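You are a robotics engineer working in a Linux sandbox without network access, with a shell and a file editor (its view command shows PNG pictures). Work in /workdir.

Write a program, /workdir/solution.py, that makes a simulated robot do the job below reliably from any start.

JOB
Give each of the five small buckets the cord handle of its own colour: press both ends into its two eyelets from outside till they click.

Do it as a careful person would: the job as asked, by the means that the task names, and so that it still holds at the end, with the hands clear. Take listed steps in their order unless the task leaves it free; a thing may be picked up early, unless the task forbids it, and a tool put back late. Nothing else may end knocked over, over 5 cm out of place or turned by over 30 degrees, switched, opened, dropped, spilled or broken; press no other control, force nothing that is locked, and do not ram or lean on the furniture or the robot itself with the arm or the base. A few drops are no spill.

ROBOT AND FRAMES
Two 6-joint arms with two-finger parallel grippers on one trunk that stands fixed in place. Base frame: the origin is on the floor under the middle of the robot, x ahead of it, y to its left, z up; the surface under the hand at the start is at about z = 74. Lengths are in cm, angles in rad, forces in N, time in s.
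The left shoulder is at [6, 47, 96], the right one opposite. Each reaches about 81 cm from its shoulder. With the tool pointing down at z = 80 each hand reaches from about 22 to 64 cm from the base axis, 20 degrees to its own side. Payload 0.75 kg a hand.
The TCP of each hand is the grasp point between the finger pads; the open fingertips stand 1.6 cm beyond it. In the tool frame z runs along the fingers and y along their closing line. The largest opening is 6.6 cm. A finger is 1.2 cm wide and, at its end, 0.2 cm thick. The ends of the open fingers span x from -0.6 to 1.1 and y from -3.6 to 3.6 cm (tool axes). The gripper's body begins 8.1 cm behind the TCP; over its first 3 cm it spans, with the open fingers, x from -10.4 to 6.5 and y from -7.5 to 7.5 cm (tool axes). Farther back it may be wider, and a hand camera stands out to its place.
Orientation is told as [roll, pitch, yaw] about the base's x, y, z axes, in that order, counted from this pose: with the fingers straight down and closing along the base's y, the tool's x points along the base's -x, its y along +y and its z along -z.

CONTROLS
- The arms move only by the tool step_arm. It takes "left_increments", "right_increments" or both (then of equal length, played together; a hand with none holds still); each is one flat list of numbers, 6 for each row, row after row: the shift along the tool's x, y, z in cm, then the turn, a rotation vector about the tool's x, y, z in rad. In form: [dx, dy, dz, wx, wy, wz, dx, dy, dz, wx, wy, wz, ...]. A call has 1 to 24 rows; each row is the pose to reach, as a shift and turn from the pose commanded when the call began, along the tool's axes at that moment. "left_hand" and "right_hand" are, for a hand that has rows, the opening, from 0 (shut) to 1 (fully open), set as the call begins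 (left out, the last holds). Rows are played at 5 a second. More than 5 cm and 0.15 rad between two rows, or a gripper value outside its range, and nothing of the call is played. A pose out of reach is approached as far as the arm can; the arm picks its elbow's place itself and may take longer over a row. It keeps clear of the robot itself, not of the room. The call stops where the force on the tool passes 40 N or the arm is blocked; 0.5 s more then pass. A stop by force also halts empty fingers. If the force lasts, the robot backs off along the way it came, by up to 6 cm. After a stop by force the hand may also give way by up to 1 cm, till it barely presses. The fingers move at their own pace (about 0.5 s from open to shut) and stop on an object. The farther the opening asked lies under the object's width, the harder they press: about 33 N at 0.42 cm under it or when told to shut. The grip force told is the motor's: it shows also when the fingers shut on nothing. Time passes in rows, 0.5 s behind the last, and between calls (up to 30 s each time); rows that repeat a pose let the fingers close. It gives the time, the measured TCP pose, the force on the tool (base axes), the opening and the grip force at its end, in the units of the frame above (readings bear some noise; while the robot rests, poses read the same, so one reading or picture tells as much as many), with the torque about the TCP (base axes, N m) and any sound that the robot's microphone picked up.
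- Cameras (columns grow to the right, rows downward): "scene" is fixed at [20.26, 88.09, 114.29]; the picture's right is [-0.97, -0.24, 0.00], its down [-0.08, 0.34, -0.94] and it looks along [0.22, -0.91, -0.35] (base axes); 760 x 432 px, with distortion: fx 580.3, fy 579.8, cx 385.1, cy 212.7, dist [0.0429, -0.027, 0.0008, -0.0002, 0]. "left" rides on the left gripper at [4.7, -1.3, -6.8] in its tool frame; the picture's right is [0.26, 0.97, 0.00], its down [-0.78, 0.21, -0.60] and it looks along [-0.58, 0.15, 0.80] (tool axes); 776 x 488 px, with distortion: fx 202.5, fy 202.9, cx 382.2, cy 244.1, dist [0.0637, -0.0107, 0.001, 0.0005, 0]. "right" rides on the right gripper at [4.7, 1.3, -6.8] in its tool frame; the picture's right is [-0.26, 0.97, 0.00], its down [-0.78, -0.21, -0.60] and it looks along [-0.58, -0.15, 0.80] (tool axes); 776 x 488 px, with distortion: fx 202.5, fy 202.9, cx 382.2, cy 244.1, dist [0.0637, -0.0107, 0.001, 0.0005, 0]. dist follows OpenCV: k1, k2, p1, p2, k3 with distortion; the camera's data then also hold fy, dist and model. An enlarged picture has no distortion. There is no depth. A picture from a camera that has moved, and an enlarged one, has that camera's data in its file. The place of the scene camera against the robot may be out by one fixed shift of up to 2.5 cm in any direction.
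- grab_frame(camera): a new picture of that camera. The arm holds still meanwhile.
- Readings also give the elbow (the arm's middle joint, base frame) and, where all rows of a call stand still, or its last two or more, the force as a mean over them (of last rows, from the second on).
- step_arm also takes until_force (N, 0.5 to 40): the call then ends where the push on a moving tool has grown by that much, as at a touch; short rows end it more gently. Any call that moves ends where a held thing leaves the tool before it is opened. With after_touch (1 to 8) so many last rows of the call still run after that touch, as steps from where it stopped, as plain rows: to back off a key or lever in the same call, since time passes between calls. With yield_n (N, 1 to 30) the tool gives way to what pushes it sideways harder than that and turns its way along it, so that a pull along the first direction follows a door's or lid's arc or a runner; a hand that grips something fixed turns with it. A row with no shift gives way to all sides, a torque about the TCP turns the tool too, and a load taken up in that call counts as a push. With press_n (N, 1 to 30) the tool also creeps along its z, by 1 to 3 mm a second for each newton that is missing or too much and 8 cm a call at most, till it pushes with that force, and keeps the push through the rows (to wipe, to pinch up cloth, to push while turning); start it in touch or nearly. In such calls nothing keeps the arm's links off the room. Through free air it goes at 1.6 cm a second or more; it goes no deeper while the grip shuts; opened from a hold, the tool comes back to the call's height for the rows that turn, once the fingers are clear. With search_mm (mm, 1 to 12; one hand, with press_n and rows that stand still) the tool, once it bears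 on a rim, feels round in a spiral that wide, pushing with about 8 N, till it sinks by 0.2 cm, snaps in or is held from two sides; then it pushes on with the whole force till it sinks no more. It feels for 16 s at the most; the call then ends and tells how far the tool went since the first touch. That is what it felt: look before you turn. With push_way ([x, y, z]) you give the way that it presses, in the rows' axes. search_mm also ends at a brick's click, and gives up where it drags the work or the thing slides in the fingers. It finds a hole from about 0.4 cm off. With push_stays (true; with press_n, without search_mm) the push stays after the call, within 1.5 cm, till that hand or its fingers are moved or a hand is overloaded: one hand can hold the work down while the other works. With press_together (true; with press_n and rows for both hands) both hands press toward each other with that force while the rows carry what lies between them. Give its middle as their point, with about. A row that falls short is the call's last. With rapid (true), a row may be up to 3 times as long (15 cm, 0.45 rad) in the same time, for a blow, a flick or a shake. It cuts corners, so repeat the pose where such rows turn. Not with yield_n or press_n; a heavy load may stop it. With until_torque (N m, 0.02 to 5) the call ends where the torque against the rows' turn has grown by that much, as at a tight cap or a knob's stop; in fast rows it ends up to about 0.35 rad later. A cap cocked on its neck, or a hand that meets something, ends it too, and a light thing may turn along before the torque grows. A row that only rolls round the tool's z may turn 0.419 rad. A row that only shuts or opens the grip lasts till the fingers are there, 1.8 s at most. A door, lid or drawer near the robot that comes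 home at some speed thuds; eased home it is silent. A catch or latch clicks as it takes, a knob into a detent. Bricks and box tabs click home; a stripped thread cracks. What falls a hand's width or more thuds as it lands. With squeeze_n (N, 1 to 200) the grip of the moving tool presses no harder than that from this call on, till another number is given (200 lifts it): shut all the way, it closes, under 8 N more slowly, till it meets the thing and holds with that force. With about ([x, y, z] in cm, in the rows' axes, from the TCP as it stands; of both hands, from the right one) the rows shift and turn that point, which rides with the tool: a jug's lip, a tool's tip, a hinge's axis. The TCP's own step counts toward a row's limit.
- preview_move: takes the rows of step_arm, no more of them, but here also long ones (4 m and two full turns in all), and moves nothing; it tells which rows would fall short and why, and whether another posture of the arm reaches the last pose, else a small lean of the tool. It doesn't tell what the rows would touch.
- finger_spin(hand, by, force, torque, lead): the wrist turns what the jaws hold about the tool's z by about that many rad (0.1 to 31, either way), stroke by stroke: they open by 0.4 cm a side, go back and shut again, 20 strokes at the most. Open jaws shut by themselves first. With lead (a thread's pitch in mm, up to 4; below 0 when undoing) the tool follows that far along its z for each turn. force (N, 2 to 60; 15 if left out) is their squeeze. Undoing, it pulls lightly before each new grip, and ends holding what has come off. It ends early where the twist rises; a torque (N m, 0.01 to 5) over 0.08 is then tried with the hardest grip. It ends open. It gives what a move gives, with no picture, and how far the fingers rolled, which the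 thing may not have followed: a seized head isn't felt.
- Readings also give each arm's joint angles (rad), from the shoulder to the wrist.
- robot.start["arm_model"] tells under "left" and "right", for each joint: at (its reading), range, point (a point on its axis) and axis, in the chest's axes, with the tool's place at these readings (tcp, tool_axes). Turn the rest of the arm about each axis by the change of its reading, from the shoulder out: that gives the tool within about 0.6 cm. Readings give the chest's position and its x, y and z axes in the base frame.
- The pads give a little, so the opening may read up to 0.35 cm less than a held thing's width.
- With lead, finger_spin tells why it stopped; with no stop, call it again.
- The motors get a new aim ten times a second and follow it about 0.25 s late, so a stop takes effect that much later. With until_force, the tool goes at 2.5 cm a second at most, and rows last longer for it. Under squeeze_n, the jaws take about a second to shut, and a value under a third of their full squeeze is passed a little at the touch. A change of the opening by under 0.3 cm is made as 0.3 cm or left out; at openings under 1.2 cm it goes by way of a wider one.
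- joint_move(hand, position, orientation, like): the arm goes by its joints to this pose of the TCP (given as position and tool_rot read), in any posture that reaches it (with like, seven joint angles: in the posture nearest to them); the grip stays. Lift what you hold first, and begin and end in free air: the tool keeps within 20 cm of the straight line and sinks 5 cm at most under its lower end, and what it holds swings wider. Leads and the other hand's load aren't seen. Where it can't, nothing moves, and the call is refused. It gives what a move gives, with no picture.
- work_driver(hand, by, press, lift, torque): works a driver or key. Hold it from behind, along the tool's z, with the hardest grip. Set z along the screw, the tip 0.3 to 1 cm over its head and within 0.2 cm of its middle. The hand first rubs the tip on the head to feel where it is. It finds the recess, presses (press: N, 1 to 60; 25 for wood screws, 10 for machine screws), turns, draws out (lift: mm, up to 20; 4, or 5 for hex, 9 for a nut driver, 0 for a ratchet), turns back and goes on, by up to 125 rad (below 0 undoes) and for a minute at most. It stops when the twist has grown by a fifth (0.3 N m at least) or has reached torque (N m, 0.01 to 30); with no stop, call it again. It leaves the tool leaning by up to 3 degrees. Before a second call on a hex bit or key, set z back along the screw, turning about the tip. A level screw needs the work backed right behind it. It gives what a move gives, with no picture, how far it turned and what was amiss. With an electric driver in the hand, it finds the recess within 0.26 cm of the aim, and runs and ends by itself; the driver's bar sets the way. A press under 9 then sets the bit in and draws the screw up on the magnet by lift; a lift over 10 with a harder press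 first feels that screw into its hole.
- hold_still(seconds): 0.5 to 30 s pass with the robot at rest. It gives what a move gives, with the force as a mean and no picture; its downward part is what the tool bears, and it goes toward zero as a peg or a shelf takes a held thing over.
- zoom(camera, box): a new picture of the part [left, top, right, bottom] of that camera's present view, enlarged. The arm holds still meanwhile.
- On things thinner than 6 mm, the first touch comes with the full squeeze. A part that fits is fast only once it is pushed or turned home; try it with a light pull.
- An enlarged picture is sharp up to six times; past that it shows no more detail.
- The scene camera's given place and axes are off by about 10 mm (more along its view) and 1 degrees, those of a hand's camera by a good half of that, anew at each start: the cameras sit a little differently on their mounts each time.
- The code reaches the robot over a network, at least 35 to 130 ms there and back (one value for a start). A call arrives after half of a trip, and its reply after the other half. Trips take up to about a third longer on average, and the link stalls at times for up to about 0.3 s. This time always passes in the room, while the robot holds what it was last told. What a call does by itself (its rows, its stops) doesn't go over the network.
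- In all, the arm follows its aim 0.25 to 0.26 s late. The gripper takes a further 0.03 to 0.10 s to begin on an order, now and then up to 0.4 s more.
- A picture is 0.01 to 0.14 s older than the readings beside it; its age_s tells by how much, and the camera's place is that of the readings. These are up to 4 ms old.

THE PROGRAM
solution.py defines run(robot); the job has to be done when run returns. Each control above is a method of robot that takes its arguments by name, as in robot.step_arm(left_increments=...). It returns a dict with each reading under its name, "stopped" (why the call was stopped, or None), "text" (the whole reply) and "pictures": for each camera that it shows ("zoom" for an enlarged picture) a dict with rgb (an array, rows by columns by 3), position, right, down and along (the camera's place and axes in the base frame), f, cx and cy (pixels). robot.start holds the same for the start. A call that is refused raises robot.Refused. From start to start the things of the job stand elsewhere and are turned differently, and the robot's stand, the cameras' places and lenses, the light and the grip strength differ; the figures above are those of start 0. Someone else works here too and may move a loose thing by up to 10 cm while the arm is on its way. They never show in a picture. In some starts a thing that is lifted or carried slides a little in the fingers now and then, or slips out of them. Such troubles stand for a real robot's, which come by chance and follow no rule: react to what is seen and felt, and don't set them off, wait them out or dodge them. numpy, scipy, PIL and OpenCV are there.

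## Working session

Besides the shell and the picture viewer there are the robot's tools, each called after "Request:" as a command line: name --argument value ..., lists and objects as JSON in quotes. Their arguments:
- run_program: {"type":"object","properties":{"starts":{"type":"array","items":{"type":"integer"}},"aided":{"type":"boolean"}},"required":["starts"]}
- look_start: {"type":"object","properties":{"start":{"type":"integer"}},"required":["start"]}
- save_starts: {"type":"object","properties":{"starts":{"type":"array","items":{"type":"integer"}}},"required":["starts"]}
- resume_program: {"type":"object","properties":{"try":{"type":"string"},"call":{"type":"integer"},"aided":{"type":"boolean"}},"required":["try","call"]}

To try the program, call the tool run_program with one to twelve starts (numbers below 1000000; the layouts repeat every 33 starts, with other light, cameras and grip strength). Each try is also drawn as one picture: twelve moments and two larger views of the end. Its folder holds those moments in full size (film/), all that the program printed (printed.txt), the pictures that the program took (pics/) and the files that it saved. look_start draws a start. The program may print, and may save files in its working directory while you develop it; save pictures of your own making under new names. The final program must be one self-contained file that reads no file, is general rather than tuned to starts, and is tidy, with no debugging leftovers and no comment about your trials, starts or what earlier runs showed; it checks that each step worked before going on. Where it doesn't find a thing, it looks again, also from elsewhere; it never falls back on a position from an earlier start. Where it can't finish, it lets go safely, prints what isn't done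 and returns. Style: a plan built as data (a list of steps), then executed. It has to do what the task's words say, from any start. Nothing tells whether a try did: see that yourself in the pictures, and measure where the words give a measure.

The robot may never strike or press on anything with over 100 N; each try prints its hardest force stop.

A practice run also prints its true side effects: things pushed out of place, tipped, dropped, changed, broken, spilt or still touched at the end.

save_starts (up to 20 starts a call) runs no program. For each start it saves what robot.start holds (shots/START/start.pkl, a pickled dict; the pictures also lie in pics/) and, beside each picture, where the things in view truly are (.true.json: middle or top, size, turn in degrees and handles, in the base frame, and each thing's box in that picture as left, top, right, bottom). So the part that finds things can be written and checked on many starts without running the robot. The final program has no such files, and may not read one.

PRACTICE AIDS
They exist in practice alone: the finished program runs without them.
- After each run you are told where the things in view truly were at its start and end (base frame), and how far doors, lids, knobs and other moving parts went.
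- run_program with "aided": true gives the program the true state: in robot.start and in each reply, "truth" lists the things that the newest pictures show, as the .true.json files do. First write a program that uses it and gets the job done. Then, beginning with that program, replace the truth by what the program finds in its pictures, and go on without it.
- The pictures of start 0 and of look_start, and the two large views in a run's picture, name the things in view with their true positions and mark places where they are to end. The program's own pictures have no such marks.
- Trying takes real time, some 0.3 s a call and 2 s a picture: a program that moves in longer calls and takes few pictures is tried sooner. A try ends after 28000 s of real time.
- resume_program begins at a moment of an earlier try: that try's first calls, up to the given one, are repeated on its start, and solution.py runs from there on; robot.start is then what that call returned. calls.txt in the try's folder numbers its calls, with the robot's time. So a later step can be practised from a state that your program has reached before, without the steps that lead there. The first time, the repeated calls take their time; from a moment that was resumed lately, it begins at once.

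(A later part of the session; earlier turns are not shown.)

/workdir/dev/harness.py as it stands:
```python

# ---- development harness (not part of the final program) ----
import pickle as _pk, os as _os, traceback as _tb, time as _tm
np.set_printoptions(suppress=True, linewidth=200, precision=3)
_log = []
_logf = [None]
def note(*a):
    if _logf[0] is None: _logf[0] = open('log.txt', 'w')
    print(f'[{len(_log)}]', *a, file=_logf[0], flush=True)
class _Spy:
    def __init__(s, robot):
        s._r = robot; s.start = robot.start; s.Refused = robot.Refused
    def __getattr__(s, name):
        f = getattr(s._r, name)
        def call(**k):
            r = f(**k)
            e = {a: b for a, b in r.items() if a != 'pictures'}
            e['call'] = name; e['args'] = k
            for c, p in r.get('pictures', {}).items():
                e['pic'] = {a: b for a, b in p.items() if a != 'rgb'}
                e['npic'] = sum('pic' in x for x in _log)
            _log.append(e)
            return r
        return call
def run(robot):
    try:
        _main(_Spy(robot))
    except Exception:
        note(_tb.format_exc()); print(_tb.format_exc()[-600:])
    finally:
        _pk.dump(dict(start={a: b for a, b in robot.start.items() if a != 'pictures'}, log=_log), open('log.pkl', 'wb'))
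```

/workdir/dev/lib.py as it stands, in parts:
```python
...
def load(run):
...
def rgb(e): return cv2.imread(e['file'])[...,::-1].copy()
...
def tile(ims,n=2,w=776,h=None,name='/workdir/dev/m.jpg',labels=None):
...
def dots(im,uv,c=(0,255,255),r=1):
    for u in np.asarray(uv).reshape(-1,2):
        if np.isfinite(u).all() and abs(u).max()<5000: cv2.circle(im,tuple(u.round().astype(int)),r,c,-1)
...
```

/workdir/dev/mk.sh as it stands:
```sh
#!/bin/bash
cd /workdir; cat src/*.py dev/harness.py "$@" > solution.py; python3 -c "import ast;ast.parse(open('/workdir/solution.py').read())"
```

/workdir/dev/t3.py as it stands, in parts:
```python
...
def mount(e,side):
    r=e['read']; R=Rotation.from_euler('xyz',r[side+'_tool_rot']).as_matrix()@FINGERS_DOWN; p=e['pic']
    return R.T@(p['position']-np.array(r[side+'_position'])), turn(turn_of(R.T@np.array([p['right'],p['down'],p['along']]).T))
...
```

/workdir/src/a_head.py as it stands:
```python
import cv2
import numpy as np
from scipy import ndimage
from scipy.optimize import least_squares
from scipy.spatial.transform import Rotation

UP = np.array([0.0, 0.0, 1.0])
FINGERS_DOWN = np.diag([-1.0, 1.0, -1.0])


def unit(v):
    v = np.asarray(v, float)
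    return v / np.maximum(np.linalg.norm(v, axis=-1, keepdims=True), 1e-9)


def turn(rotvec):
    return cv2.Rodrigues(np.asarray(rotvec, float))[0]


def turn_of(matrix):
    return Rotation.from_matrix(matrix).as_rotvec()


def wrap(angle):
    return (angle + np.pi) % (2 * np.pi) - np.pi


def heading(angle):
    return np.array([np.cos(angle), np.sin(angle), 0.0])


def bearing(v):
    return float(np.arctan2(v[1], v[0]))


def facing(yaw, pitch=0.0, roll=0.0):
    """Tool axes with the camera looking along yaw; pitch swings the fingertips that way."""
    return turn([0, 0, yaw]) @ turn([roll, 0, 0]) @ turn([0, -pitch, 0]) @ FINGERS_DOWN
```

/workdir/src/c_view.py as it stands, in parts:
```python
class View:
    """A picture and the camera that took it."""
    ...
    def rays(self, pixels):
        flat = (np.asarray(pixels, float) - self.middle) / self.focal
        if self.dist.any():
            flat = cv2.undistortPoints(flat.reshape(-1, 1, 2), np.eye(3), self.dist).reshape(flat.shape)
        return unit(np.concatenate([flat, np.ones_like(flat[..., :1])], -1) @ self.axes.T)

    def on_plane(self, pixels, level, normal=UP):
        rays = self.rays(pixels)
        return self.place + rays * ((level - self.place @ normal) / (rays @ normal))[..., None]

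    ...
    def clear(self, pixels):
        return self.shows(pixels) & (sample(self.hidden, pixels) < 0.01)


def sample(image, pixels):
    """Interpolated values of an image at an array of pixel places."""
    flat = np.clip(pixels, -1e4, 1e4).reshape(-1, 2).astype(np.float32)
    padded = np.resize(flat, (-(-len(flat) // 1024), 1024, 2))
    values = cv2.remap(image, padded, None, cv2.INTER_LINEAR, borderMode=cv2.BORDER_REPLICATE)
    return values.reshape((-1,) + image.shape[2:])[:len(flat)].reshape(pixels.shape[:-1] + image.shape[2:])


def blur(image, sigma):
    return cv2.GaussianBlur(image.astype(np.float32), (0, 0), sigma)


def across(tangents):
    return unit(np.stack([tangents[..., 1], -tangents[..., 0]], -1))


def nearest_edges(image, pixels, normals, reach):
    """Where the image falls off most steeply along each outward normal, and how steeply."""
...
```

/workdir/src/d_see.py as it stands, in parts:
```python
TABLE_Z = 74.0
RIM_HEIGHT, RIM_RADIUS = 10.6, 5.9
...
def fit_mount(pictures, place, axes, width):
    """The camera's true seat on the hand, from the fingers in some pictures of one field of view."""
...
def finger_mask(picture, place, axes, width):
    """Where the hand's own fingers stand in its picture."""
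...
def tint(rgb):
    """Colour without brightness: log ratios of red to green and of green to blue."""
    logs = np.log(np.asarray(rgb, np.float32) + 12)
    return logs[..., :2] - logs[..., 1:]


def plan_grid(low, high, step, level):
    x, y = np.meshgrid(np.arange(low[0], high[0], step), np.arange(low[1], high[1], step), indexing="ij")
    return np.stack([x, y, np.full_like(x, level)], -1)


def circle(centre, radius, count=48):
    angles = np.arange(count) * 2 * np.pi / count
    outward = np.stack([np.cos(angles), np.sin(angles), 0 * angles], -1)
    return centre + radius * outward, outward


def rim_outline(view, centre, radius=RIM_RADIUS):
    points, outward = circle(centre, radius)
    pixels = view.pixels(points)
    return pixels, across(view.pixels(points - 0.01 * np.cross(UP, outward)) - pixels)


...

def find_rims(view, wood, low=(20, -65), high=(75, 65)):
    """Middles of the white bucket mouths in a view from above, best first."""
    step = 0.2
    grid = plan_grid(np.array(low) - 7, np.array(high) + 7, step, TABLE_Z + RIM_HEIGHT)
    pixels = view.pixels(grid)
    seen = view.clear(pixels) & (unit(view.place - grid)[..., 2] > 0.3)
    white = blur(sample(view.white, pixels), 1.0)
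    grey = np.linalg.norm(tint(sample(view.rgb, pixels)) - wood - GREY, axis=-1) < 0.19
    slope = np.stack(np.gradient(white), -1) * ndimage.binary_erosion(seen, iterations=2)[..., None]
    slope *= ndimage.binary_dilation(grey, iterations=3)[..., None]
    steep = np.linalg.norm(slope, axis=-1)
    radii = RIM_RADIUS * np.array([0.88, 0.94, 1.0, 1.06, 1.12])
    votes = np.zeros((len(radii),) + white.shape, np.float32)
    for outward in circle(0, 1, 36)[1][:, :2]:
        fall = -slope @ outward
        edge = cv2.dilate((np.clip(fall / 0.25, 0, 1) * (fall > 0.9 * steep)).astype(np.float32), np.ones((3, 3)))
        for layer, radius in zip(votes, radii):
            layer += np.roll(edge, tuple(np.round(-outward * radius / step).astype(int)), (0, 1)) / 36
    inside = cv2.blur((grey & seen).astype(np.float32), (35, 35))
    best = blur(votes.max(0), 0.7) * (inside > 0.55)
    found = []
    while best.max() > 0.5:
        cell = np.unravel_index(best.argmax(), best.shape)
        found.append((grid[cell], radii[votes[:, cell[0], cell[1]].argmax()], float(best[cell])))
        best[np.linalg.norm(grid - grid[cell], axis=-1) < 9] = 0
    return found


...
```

View /workdir/dev/m.jpg

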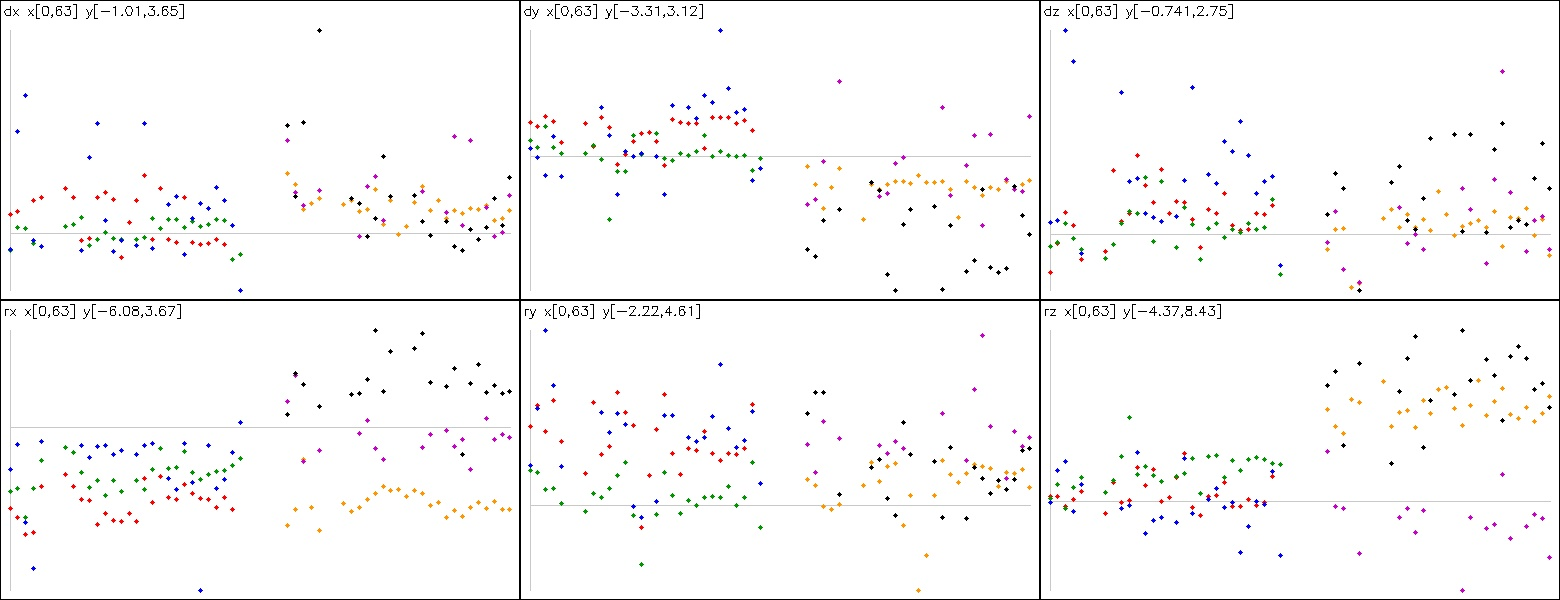

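```bash
cd /workdir; cat > src/b_arm.py <<'E'

class Trouble(Exception):
    """A step did not work out."""


class Arm:
    """One arm with its hand camera. Poses are true ones: the readings, corrected by `bias` and `shift`."""

    JOINTS = [0, 1, 3, 4, 5, 6]
    WIDE = 6.6

    def __init__(self, rig, side):
        self.rig, self.side = rig, side
        self.sign = 1 if side == "left" else -1
        model = rig.reading["arm_model"][side]
        chest = np.array(rig.reading["chest position"])
        self.at = np.array(model["at"])[self.JOINTS]
        self.limits = np.array(model["range"])[self.JOINTS]
        self.points = np.array(model["point"])[self.JOINTS] + chest
        self.axes = unit(np.array(model["axis"])[self.JOINTS])
        self.tool = (np.array(model["tcp"]) + chest, turn(turn_of(np.array(model["tool_axes"]).T)))
        self.shoulder = self.points[1]
        self.bias, self.shift = np.zeros(6), np.zeros(3)
        self.aim = self.told
        self.lag = np.array([[-2.5, -28, -5, -1, -1, -1], [2.5, 12, 6, 1, 1, 1]]) / 1000
        picture, (place, rot) = rig.reading["pictures"][side], self.told
        self.mount = (rot.T @ (picture["position"] - place),
                      turn(turn_of(rot.T @ np.array([picture[name] for name in ("right", "down", "along")]).T)))
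        self.lens = picture

    def read(self, name):
        return np.array(self.rig.reading[f"{self.side}_{name}"], float)

    @property
    def width(self):
        return float(self.read("grip_width"))

    @property
    def told(self):
        return self.read("position"), Rotation.from_euler("xyz", self.read("tool_rot")).as_matrix() @ FINGERS_DOWN

    @property
    def joints(self):
        coarse = self.read("joint angles")[self.JOINTS]
        fine = self.solve(*self.told, coarse)
        return coarse if fine is None or np.abs(fine - coarse).max() > 0.02 else fine

    @property
    def pose(self):
        return self.pose_at(self.joints)

    def pose_at(self, joints):
        place, rot = self.chain(joints + self.bias)[:2]
        return place + self.shift, rot

    def chain(self, joints):
        rot, shift, points, axes = np.eye(3), np.zeros(3), [], []
        for point, axis, angle in zip(self.points, self.axes, joints - self.at):
            points.append(rot @ point + shift)
            axes.append(rot @ axis)
            rot = rot @ turn(axis * angle)
            shift = points[-1] - rot @ point
        return rot @ self.tool[0] + shift, rot @ self.tool[1], np.array(points), np.array(axes)

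    def solve(self, place, rot, seed):
        joints = np.array(seed, float)
        for _ in range(25):
            p, r, points, axes = self.chain(joints)
            error = np.r_[place - p, 20 * turn_of(rot @ r.T)]
            if np.abs(error).max() < 2e-3:
                return joints
            jac = np.vstack([np.cross(axes, p - points).T, 20 * axes.T])
            step = np.linalg.solve(jac.T @ jac + 0.05 * np.eye(6), jac.T @ error)
            joints += step * min(1.0, 0.4 / np.abs(step).max())
        return None

    def posture(self, place, rot, margin=0.04):
        """The joint readings that bring the tool to a pose, or None where it is out of reach."""
        wrist = place + rot @ self.tool[1].T @ (self.points[4] - self.tool[0])
        links = np.linalg.norm(self.points[2] - self.shoulder) + np.linalg.norm(self.points[4] - self.points[2])
        if np.linalg.norm(wrist - self.shift - self.shoulder) > links - 0.5 - 8 * margin:
            return None
        seed = self.at.copy()
        seed[0] += self.axes[0, 2] * wrap(bearing(wrist - self.shoulder) - bearing(self.points[4] - self.shoulder))
        _, now, _, axes = self.chain(seed)
        seed[5] += turn_of(rot @ now.T) @ axes[5]
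        joints = self.solve(place - self.shift, rot, seed)
        if joints is None:
            return None
        joints = wrap(joints - self.bias)
        inside = (joints > self.limits[:, 0] + margin) & (joints < self.limits[:, 1] - margin)
        return joints if inside.all() and joints[4] > 0.15 and abs(joints[3]) < 1.5 else None

    def rows(self, poses):
        place, rot = self.aim
        return [float(v) for p, r in poses for v in np.r_[rot.T @ (p - place), turn_of(rot.T @ r)]]

    def route(self, order, pace):
        """Poses on a straight line to the given joint angles; the tool turns as the joints would."""
        start = self.solve(*self.aim, self.joints)
        start = self.joints if start is None else start
        p0, p1 = self.aim[0], self.chain(order)[0]
        count = max(1, int(np.ceil(np.linalg.norm(p1 - p0) / pace)))
        while True:
            parts = np.arange(1, count + 1) / count
            rots = [self.chain(start + t * (order - start))[1] for t in parts]
            if max(np.linalg.norm(turn_of(a.T @ b)) for a, b in zip([self.aim[1]] + rots, rots)) < 0.145 or count > 90:
                return [(p0 + t * (p1 - p0), r) for t, r in zip(parts, rots)]
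            count += 1 + count // 8

    def play(self, poses, opening=None, **options):
        if opening is not None:
            options[f"{self.side}_hand"] = opening / self.WIDE
        for first in range(0, len(poses), 24):
            part = poses[first:first + 24]
            reply = self.rig.step(**{f"{self.side}_increments": self.rows(part)}, **options)
            self.aim = part[-1]
            if reply["stopped"]:
                note("stopped", reply["stopped"])
                self.aim = self.told
                break
        return reply

    def drive(self, goal, opening=None, pace=4.0, **options):
        """Goes to the given joint readings, leading each joint by the lag that its friction has shown."""
        before = self.joints
        forward = np.clip((goal - before) / 0.002, -1, 1) / 2 + 0.5
        order = goal + self.lag[0] + forward * (self.lag[1] - self.lag[0])
        reply = self.play(self.route(order, pace), opening, **options)
        if not reply["stopped"]:
            self.lag += 0.4 * np.clip(goal - self.joints, -0.015, 0.015) * (np.abs(forward - 0.5) > 0.25)
        return reply

    def go(self, place, rot=None, opening=None, pace=4.0, **options):
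        place = np.array(place, float)
        goal = self.posture(place, self.pose[1] if rot is None else rot)
        if goal is None:
            raise Trouble(f"the {self.side} hand cannot reach {place.round(1)}")
        reply = self.drive(goal, opening, pace, **options)
        note("go", self.side, place.round(1), "err", (self.pose[0] - place).round(2), "F", self.read("contact_force"), "w", self.width)
        return reply

    def nudge(self, place, point=np.zeros(3), within=0.07, tries=5):
        """Brings a point of the tool to a near place, sparing the shoulder, whose friction is the largest."""
        for _ in range(tries):
            p, r, points, axes = self.chain(self.joints + self.bias)
            miss = place - (p + self.shift + r @ point)
            note("nudge", miss.round(2))
            if np.linalg.norm(miss) < within:
                break
            jac = np.vstack([np.cross(axes, p + r @ point - points).T, axes.T])
            jac[:, 1] = 0
            self.drive(self.joints + np.linalg.solve(jac.T @ jac + 0.1 * np.eye(6), jac[:3].T @ miss))

    def grip(self, opening, **options):
        return self.play([self.aim], opening, **options)

    def view(self, picture):
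        place, rot = self.pose
        return View(picture, place + rot @ self.mount[0], rot @ self.mount[1], finger_mask(picture, *self.mount, self.width))

    def picture(self):
        return self.rig.robot.grab_frame(camera=self.side)["pictures"][self.side]

    def look(self):
        return self.view(self.picture())

    def peer(self, point, span):
        """An enlarged view that is about `span` cm high at a point."""
        place, rot = self.pose
        lens = View(self.lens, place + rot @ self.mount[0], rot @ self.mount[1])
        depth = max((point - lens.place) @ lens.axes[:, 2], 3.0)
        half = np.clip(span * lens.focal[0] / depth / lens.size[1], 1 / 5.5, 0.9) * lens.size / 2
        middle = np.clip(lens.pixels(point), half, lens.size - half)
        box = [int(round(v)) for v in np.r_[middle - half, middle + half]]
        return self.view(self.rig.robot.zoom(camera=self.side, box=box)["pictures"]["zoom"])


class Rig:
    def __init__(self, robot):
        self.robot, self.reading = robot, robot.start
        self.left, self.right = Arm(self, "left"), Arm(self, "right")

    def step(self, **arguments):
        self.reading = self.robot.step_arm(**arguments)
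        return self.reading

E
cat >> src/d_see.py <<'E'

def fit_rim(view, centre, radius=RIM_RADIUS):
    """Middle and upward axis of a bucket's rim, and the share of its outline that was found."""
    start = view.place + (centre - view.place) * RIM_RADIUS / radius
    ring, outward = circle(0, RIM_RADIUS)
    guess = np.zeros(5)
    scale = view.focal[0] / np.linalg.norm(start - view.place)

    def pixels(x, points=ring):
        return view.pixels(start + x[:3] + points @ turn([x[3], x[4], 0]).T)

    for reach in (0.7 * scale, 0.4 * scale, 0.25 * scale):
        normals = across(pixels(guess, ring - 0.01 * np.cross(UP, outward)) - pixels(guess))
        edges, strength = nearest_edges(view.white, pixels(guess), normals, max(2, round(reach)))
        good = view.clear(edges + 2 * normals) & view.clear(edges - 2 * normals) & (strength > 0.6)
        fit = least_squares(lambda x: np.r_[2 * ((pixels(x) - edges) * normals).sum(1)[good], x[:3] * 0.5, x[3:] * 10],
                            guess, loss="cauchy" if reach < 0.5 * scale else "soft_l1")
        guess = fit.x
    return start + guess[:3], turn([guess[3], guess[4], 0])[:, 2], np.sum(np.abs(fit.fun[:-5]) < 2) / len(ring)

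E
sed -i 's/^RIM_HEIGHT, RIM_RADIUS = .*/RIM_HEIGHT, RIM_RADIUS = 10.6, 5.95/' src/d_see.py
cat > src/e_survey.py <<'E'

SURVEY = [((40, 32, 103), 0.0, 0.45), ((42, 10, 103), 0.0, 0.45), ((37, 10, 102), 0.0, 0.0), ((42, 12, 98), -1.6, 0.0),
          ((42, 24, 98), 1.3, 0.0), ((37, 32, 102), 0.0, 0.0), ((42, 38, 98), -1.6, 0.0)]


def wood_tint(views):
    """The table's own colour in this camera."""
    grid = plan_grid((30, -40), (50, 40), 0.5, TABLE_Z)
    tints = np.vstack([tint(sample(v.rgb, v.pixels(grid)))[v.clear(v.pixels(grid))] for v in views])
    return np.median(tints[tints[:, 1] > 0.15], 0)


def survey(rig):
    sightings = []
    for arm in (rig.left, rig.right):
        arm.go([30, 40 * arm.sign, 102], facing(0))
    for arm in (rig.left, rig.right):
        shots = []
        for place, yaw, pitch in SURVEY:
            arm.go(np.array(place) * [1, arm.sign, 1], facing(yaw * arm.sign, pitch))
            shots.append((arm.picture(), arm.joints))
        *arm.mount, share = fit_mount([picture for picture, _ in shots], *arm.mount, arm.width)
        note("mount", arm.mount[0], share)
        hidden = finger_mask(shots[0][0], *arm.mount, arm.width)
        views = []
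        for picture, joints in shots:
            place, rot = arm.pose_at(joints)
            views.append(View(picture, place + rot @ arm.mount[0], rot @ arm.mount[1], hidden))
        arm.wood = wood_tint(views)
        for view, (_, joints) in zip(views, shots):
            place, rot = arm.pose_at(joints)
            for centre, radius, _ in find_rims(view, arm.wood):
                centre, axis, share = fit_rim(view, centre, radius)
                note("rim", centre, axis, share)
                if share > 0.65:
                    sightings.append((arm, joints, rot.T @ (centre - place), rot.T @ axis, centre))
        arm.go([30, 40 * arm.sign, 102], facing(0))
    seen = np.array([s[4] for s in sightings])
    groups = fcluster(linkage(seen[:, :2], "average"), 7, "distance") - 1
    count = groups.max() + 1

    def misfit(x):
        for k, arm in enumerate((rig.left, rig.right)):
            arm.bias, arm.shift = x[9 * k:9 * k + 6], x[9 * k + 6:9 * k + 9]
        errors = [x[:18] / np.tile([0.03, 0.03, 0.03, 0.05, 0.05, 0.08, 0.3, 0.3, 0.3], 2)]
        for (arm, joints, centre, axis, _), group in zip(sightings, groups):
            place, rot = arm.pose_at(joints)
            spread = 0.2 + 0.01 * np.linalg.norm(centre)
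            errors += [(place + rot @ centre - np.r_[x[18 + 2 * group:20 + 2 * group], TABLE_Z + RIM_HEIGHT]) / spread, (rot @ axis)[:2] / 0.04]
        return np.concatenate(errors)

    fit = least_squares(misfit, np.r_[np.zeros(18), np.ravel([seen[groups == g, :2].mean(0) for g in range(count)])], loss="soft_l1")
    misfit(fit.x)
    note("calibration", fit.x[:18].reshape(2, 9), np.sqrt(np.mean(fit.fun ** 2)), np.bincount(groups), fit.x[18:].reshape(-1, 2))
    return fit.x[18:].reshape(-1, 2)

E
sed -i 's/^from scipy.optimize/from scipy.cluster.hierarchy import fcluster, linkage\nfrom scipy.optimize/' src/a_head.py
cat >> dev/harness.py <<'E'
def save_state(rig, name, extra=None):
    robot, rig.robot = rig.robot, None
    st = {s: {k: v for k, v in vars(getattr(rig, s)).items() if k != 'rig'} for s in ('left', 'right')}
    _pk.dump((st, {k: v for k, v in rig.reading.items() if k != 'pictures'}, extra), open(name + '.state', 'wb')); rig.robot = robot
    note('STATE', name, 'after call', len(_log))
def load_state(robot, path):
    st, reading, extra = _pk.load(open(path, 'rb'))
    rig = Rig.__new__(Rig); rig.robot = robot; rig.reading = reading
    for s in st:
        a = Arm.__new__(Arm); vars(a).update(st[s]); a.rig = rig; setattr(rig, s, a)
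    return rig, extra
E
cat > dev/e1.py <<'E'
def _main(robot):
    rig=Rig(robot); L,R=rig.left,rig.right
    B=survey(rig); save_state(rig,'s1',B)
    # eyelet close-ups
    b=B[np.argmin(np.linalg.norm(B-[51.5,3],axis=1))]; e=np.r_[b,83]+6*heading(np.radians(184))
    L.go([38,8,95],facing(0))
    for d,yaw,pit in (([-3,0,0],0,0),([-3,0,-1],0,.6),([-3,3,0],-.9,.5)):
        L.go(e+d,facing(yaw,pit)); L.peer(e,4)
    L.go([40,12,93],facing(-1.57)); L.go(e+[-1,1,5],facing(-1.57,.6)); L.peer(e,4)
    L.go([36,12,95],facing(0))
    p=np.array([35,20.8,74.65])
    for yaw in (0,1.4):
        L.go(p+[0,0,14],facing(yaw));  L.go(p+[0,0,4],facing(yaw)); L.peer(p,4)
    L.go([34,14,100],facing(0)); 
    R.go([34,-6,101],facing(1.57,.95))
    for yaw,o in ((0,6.6),(-1.57,6.6),(-1.57,2.6)):
        L.go([34,14,100],facing(yaw),o); R.peer(np.array([34,14,108]),28)
    save_state(rig,'s2',B)
E
dev/mk.sh dev/e1.py
```

```text
(no output)
```

Request:
run_program --starts '[0]' --aided true

```text
start 0: the program ran to its end; ended at 93 s after 57 calls; force stops 0; side effects: none; picture: runs/008_start0/film.png
truly, at the start (base frame, cm): cord handle middle [31.6, -5.0, 74.3]; cord end middle [29.0, -13.3, 74.6], turned -2.0 degrees; cord end middle [33.6, -13.5, 74.6], turned 178.0 degrees; cord handle middle [32.6, -22.9, 74.3]; cord end middle [27.8, -30.1, 74.6], turned -16.0 degrees; cord end middle [32.3, -31.6, 74.6], turned 160.0 degrees; cord handle middle [31.4, 12.8, 74.3]; cord end middle [30.3, 21.5, 74.6], turned -6.0 degrees; cord end middle [35.0, 20.8, 74.6], turned 169.0 degrees; cord handle middle [30.3, 25.8, 74.3]; cord end middle [27.6, 34.1, 74.6], turned 4.0 degrees; cord end middle [32.4, 34.3, 74.6], turned 179.0 degrees; cord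 handle middle [36.1, -9.4, 74.3]; cord end middle [31.4, -2.0, 74.6], turned 18.0 degrees; cord end middle [36.1, -0.6, 74.6], turned -166.0 degrees; small bucket middle [51.1, 17.9, 79.4], turned -99.0 degrees
truly, at the end (base frame, cm): cord handle middle [31.6, -5.0, 74.3]; cord end middle [29.0, -13.3, 74.6], turned -2.0 degrees; cord end middle [33.6, -13.5, 74.6], turned 178.0 degrees; cord handle middle [32.6, -22.9, 74.3]; cord end middle [27.8, -30.1, 74.6], turned -16.0 degrees; cord end middle [32.3, -31.6, 74.6], turned 160.0 degrees; cord handle middle [31.4, 12.8, 74.3]; cord end middle [30.3, 21.5, 74.6], turned -6.0 degrees; cord end middle [35.0, 20.8, 74.6], turned 169.0 degrees; cord handle middle [30.3, 25.8, 74.3]; cord end middle [27.6, 34.1, 74.6], turned 4.0 degrees; cord end middle [32.4, 34.3, 74.6], turned 179.0 degrees; cord handle middle [36.1, -9.4, 74.3]; cord end middle [31.4, -2.0, 74.6], turned 18.0 degrees; cord end middle [36.1, -0.6, 74.6], turned -166.0 degrees; small bucket middle [51.1, 17.9, 79.4], turned -99.0 degrees
```

```bash
cd /workdir; grep -v '\] go' runs/008*/log.txt | tail -32; cd dev; cat > t2.py <<'E'
from lib import *
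d=load('008_start0'); P=d['pics']
ids=range(14,len(P))
tile([rgb(P[i]) for i in ids],3,600,labels=list(ids))
E
python3 t2.py
```

```text
[16] rim [51.067  4.631 84.725] [-0.016  0.006  1.   ] 1.0
[16] rim [50.804 18.643 84.879] [-0.018  0.005  1.   ] 0.75
[16] rim [20.212 34.793 84.605] [-0.731 -0.046  0.681] 0.1875
[31] mount [ 5.059  0.676 -7.543] 1.0
[31] rim [ 43.054 -32.916  84.778] [ 0.038 -0.074  0.997] 1.0
[31] rim [ 54.878 -16.489  85.479] [ 0.025 -0.095  0.995] 0.7708333333333334
[31] rim [52.971  2.298 86.836] [ 0.023 -0.093  0.995] 0.7083333333333334
[31] rim [50.797  2.367 85.098] [ 0.05  -0.066  0.997] 1.0
[31] rim [ 41.497 -32.811  83.456] [ 0.051 -0.034  0.998] 0.9375
[31] rim [ 53.021 -16.122  83.935] [ 0.048 -0.045  0.998] 0.875
[31] rim [51.409 16.858 85.833] [ 0.046 -0.07   0.997] 0.7291666666666666
[31] rim [62.001 -0.563 85.715] [ 0.07  -0.074  0.995] 0.4375
[31] rim [ 65.545 -14.855  82.429] [0.051 0.024 0.998] 0.3125
[31] rim [ 52.993 -16.271  84.502] [ 0.032 -0.024  0.999] 0.75
[31] rim [ 41.776 -33.014  84.108] [ 0.044 -0.01   0.999] 0.6666666666666666
[31] rim [ 53.528 -16.045  84.301] [ 0.041 -0.056  0.998] 0.9791666666666666
[31] rim [51.644 16.652 86.343] [ 0.046 -0.072  0.996] 1.0
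[31] rim [48.346 36.524 87.645] [ 0.046 -0.071  0.996] 0.9791666666666666
[31] rim [51.148  2.534 85.432] [ 0.049 -0.079  0.996] 0.5416666666666666
[31] rim [ 42.758 -32.981  84.702] [ 0.048 -0.047  0.998] 1.0
[31] rim [ 54.509 -16.537  84.97 ] [ 0.048 -0.052  0.997] 0.5833333333333334
[31] rim [ 43.388 -32.893  85.118] [ 0.029 -0.061  0.998] 0.9583333333333334
[31] rim [ 44.275 -32.791  85.53 ] [ 0.029 -0.086  0.996] 0.8958333333333334
[31] rim [54.001  1.742 88.029] [ 0.012 -0.098  0.995] 1.0
[32] calibration [[ 0.004 -0.009  0.025  0.032  0.008  0.012  0.022 -0.201 -0.107]
 [ 0.042  0.003  0.018 -0.067 -0.018 -0.03  -0.022  0.201 -0.056]] 0.5910069287387091 [7 7 6 8 7] [[ 43.689 -32.955]
 [ 53.807 -15.277]
 [ 44.791  37.705]
 [ 49.646  17.563]
 [ 50.129   2.944]]
[32] STATE s1 after call 32
[57] STATE s2 after call 57
```

View /workdir/dev/m.jpg

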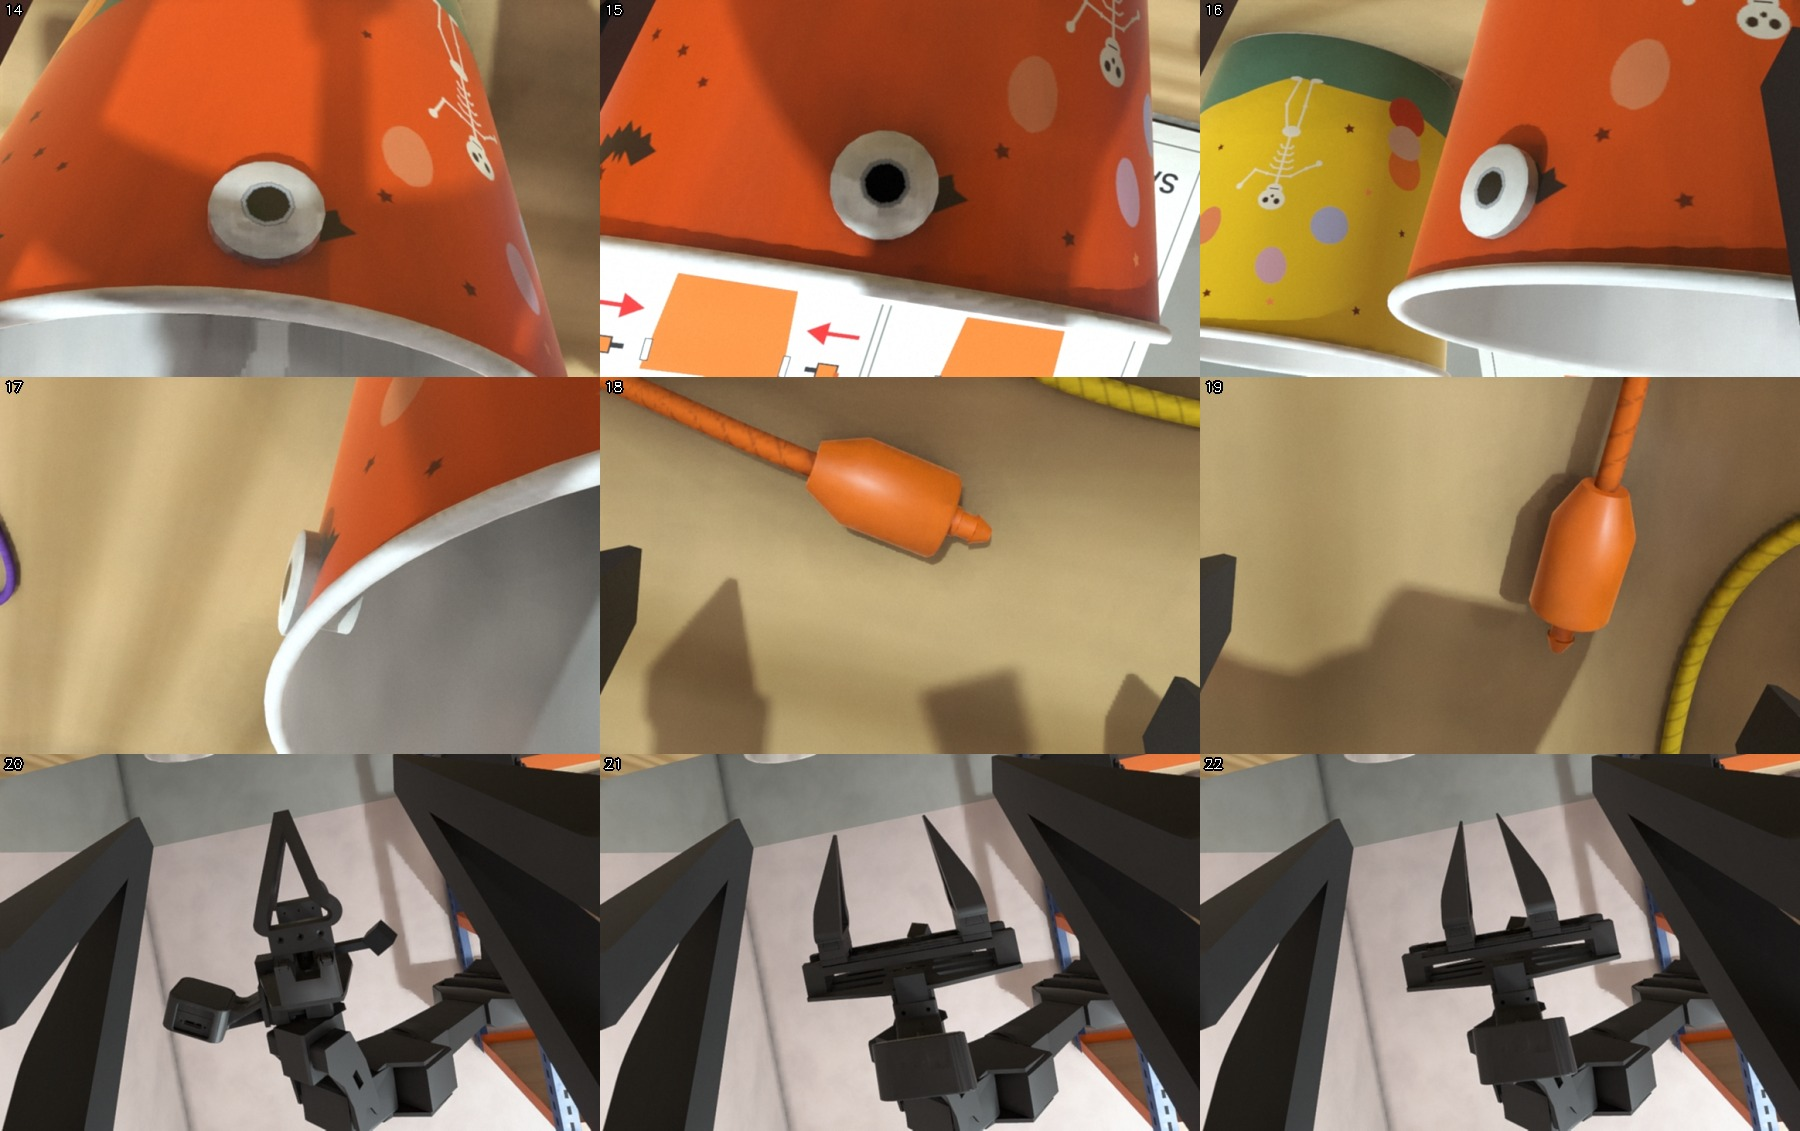

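```bash
cd /workdir; python3 - <<'E'
s=open('src/d_see.py').read()
a=s.index('def rim_outline'); b=s.index('def find_rims')
s=s[:a]+s[b:]
a=s.index('def fit_rim(')
s=s[:a]+'''def rim_outline(view, centre, rot, count=48):
    """Pixels and outward normals along the outside of a bucket's rolled rim."""
    ring, outward = circle(0, RIM_RADIUS - RIM_ROLL, count)
    points, tangents = centre + ring @ rot.T, np.cross(UP, outward) @ rot.T
    sideways = unit(np.cross(tangents, view.place - points))
    pixels = view.pixels(points + RIM_ROLL * sideways)
    return pixels, across(pixels - view.pixels(points + RIM_ROLL * sideways + 0.01 * tangents))


def fit_rim(view, centre, radius=RIM_RADIUS):
    """Middle and upward axis of a bucket's rim, and the share of its outline that was found."""
    start = view.place + (centre - view.place) * RIM_RADIUS / radius
    guess = np.zeros(5)
    scale = view.focal[0] / np.linalg.norm(start - view.place)

    def outline(x):
        return rim_outline(view, start + x[:3], turn([x[3], x[4], 0]))

    for reach in (0.7 * scale, 0.4 * scale, 0.25 * scale):
        pixels, normals = outline(guess)
        edges, strength = nearest_edges(view.white, pixels, normals, max(2, round(reach)))
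        edges -= 0.3 * normals
        good = view.clear(edges + 2 * normals) & view.clear(edges - 2 * normals) & (strength > 0.6)
        fit = least_squares(lambda x: np.r_[2 * ((outline(x)[0] - edges) * normals).sum(1)[good], x[:3] * 0.5, x[3:] * 10],
                            guess, loss="cauchy" if reach < 0.5 * scale else "soft_l1")
        guess = fit.x
    return start + guess[:3], turn([guess[3], guess[4], 0])[:, 2], np.sum(np.abs(fit.fun[:-5]) < 2) / len(edges)

'''
s=s.replace("RIM_HEIGHT, RIM_RADIUS = 10.6, 5.95","RIM_HEIGHT, RIM_RADIUS, RIM_ROLL = 10.55, 5.95, 0.17")
open('src/d_see.py','w').write(s)
E
cd dev; cat >> lib.py <<'E'
class Replay:
    def __init__(s,run,n):
        s.d=load(run); s.start=dict(s.d['start'],pictures=pickle.load(open(f'/workdir/shots/{n%33}/start.pkl','rb'))['pictures']); s.i=0
    def __getattr__(s,name):
        def call(**k):
            e=s.d['log'][s.i]; s.i+=1; assert e['call']==name,(s.i,name,e['call'])
            if 'pic' in e: e=dict(e,pictures={'zoom' if name=='zoom' else k['camera']:dict(e['pic'],rgb=rgb(e))})
            return e
        return call
def state(path):
    st,reading,extra=pickle.load(open(path if path[0]=='/' else '/workdir/runs/'+path,'rb'))
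    rig=Rig.__new__(Rig); rig.reading=reading
    for s in st:
        a=Arm.__new__(Arm); vars(a).update(st[s]); a.rig=rig; setattr(rig,s,a)
    return rig,extra
def viewof(rig,e):
    rig.reading=e['read']; a=getattr(rig,e['args']['camera']); return a.view(dict(e['pic'],rgb=rgb(e))),a
E
cat > t8.py <<'E'
import lib
from lib import *
lib.note=lambda *a: print(*a) if a[0]=='calibration' else None
for r in (5.9,6.0):
    lib.RIM_RADIUS=r; survey(Rig(Replay('008_start0',0)))
E
python3 t8.py
cat > t9.py <<'E'
import lib
from lib import *
rig,B=state('008_start0/s1.state'); P=load('008_start0')['pics']
def hull(v,pts,n=60):
    uv=v.pixels(pts); h=cv2.convexHull(uv.astype(np.float32),returnPoints=False)[:,0]; h=np.r_[h,h[0]]
    L=np.r_[0,np.cumsum(np.linalg.norm(np.diff(uv[h],axis=0),axis=1))]; s=(np.arange(n)+.5)/n*L[-1]; k=np.searchsorted(L,s)-1; t=((s-L[k])/(L[k+1]-L[k]))[:,None]
    return (lambda p:p[h[k]]*(1-t)+p[h[k+1]]*t),across(uv[h[k+1]]-uv[h[k]])
an=np.arange(40)*np.pi/20
def rings(st): return np.vstack([np.c_[an*0+u,r*np.cos(an),r*np.sin(an)] for u,r in st])
ims=[]
# plug
V=[viewof(rig,P[i])[0] for i in (18,19)]; F=[blur(tint(v.rgb)@np.array([1,.5]),1) for v in V]
x=np.r_[1.3,2.0,.35,.7,.1,.4,.24,V[0].on_plane(np.array([345,140])*1.293,74.65),0,0,1.4,V[1].on_plane(np.array([367,228])*1.293,74.65),0,0,1.4]
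def parts(x,k):
    p,R=x[7+6*k:10+6*k],turn([0,0,x[12+6*k]])@turn([0,x[11+6*k],0])
    return [p+rings([(0,.65),(-x[0],.65),(-x[1],x[2])])@R.T, p+rings([(x[3],x[4]),(x[5],x[6])])@R.T]
x0=x.copy()
for reach in (20,12,8,4,3,3):
    T=[]
    for k,v in enumerate(V):
        for j,pts in enumerate(parts(x,k)):
            f,n=hull(v,pts,60 if j==0 else 30); e,s=nearest_edges(F[k],v.pixels(f(pts)),n,reach); T.append((k,j,f,n,e,s>.3))
    o=least_squares(lambda x:np.concatenate([(x-x0)*1]+[((V[k].pixels(f(parts(x,k)[j]))-e)*n).sum(1)[g] for k,j,f,n,e,g in T]),x,loss='soft_l1'); x=o.x
print('plug',x,np.median(abs(o.fun)))
for k,v in enumerate(V):
    im=v.rgb.copy()
    for kk,j,f,n,e,g in T:
        if kk==k: dots(im,v.pixels(f(parts(x,k)[j])))
    ims.append(im[40:400,200:640])
# eyelet
V=[viewof(rig,P[i])[0] for i in (14,15,16,17)]; F=[blur(v.rgb.min(2),1) for v in V]
C=np.array([[267,203],[285,183],[290,188],[290,582-377]])*1.293
b=np.r_[B[4],84.55]; e0=b+[-6,0,-1.7]
x=np.r_[.8,.25,5.95,1.7,0,.3,np.concatenate([np.r_[v.place+v.rays(c)*np.linalg.norm(e0-v.place)-e0+b,0,0,np.pi] for v,c in zip(V,C)])]; x0=x.copy()
def pose(x,k): y=x[6+6*k:12+6*k]; return y[:3],turn([y[3],y[4],0])@turn([0,0,y[5]])
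def parts(x,k):
    p,R=pose(x,k); c=p+R@[x[2],0,-x[3]]; Q=R@turn([0,x[4],0])
    return [c+rings([(0,x[0]),(-x[1],x[0])])@Q.T,c+rings([(0,x[5])])@Q.T]
for it,reach in enumerate((30,20,12,8,4,3,3)):
    T=[];U=[]
    for k,v in enumerate(V):
        for j,pts in enumerate(parts(x,k)):
            f,n=hull(v,pts,50 if j==0 else 20); e,s=nearest_edges(F[k]*(1-2*j),v.pixels(f(pts)),n,min(reach,15)); T.append((k,j,f,n,e,s>15))
        if k!=1: uv,n=rim_outline(v,*pose(x,k),200); e,s=nearest_edges(F[k],uv,n,reach); U.append((k,n,e,(s>25)&v.clear(e)))
    o=least_squares(lambda x:np.concatenate([(x-x0)*np.r_[np.ones(6)*(100 if it<1 else 2),np.tile([1,1,1,100,100,10],4)]]+[((V[k].pixels(f(parts(x,k)[j]))-e)*n).sum(1)[g] for k,j,f,n,e,g in T]+[((rim_outline(V[k],*pose(x,k),200)[0]-e)*n).sum(1)[g] for k,n,e,g in U]),x,loss='soft_l1'); x=o.x
print('eyelet',x[:6],x[6:].reshape(-1,6),np.median(abs(o.fun)))
for k,v in enumerate(V):
    im=v.rgb.copy()
    for kk,j,f,n,e,g in T:
        if kk==k: dots(im,v.pixels(f(parts(x,k)[j])))
    dots(im,rim_outline(v,*pose(x,k),200)[0])
    ims.append(im[110:470,160:600])
tile(ims,3,440,360)
E
python3 t9.py
```

```text
calibration [[ 0.003 -0.01   0.026  0.034  0.008  0.012  0.024 -0.167 -0.156]
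 [ 0.042  0.003  0.021 -0.068 -0.024 -0.032 -0.024  0.167 -0.103]] 1.2349702425441318 [7 7 6 8 7] [[ 43.784 -32.921]
 [ 53.852 -15.19 ]
 [ 44.617  37.884]
 [ 49.608  17.644]
 [ 50.099   3.043]]
calibration [[-0.005 -0.004  0.013  0.03   0.005  0.002  0.03  -0.077 -0.072]
 [ 0.032  0.005  0.011 -0.071 -0.02  -0.035 -0.03   0.077 -0.019]] 0.5259518327855665 [7 7 6 7 8] [[ 54.718 -15.671]
 [ 44.324 -33.457]
 [ 45.609  38.124]
 [ 51.008   2.91 ]
 [ 50.524  17.717]]
plug [ 1.327  1.954  0.371  0.809  0.097  0.462  0.251 34.302 21.192 74.174 -0.     0.093  1.392 33.902 21.541 74.302  0.     0.047  1.459] 0.11573348312067316
eyelet [0.671 0.097 5.867 1.29  0.028 0.248] [[49.508  2.479 85.123  0.006 -0.047  3.207]
 [49.199  2.464 84.364 -0.001 -0.004  3.186]
 [49.477  3.436 84.356  0.023  0.017  3.251]
 [49.9    2.755 84.339  0.017  0.031  3.232]] 0.372107190825784
```

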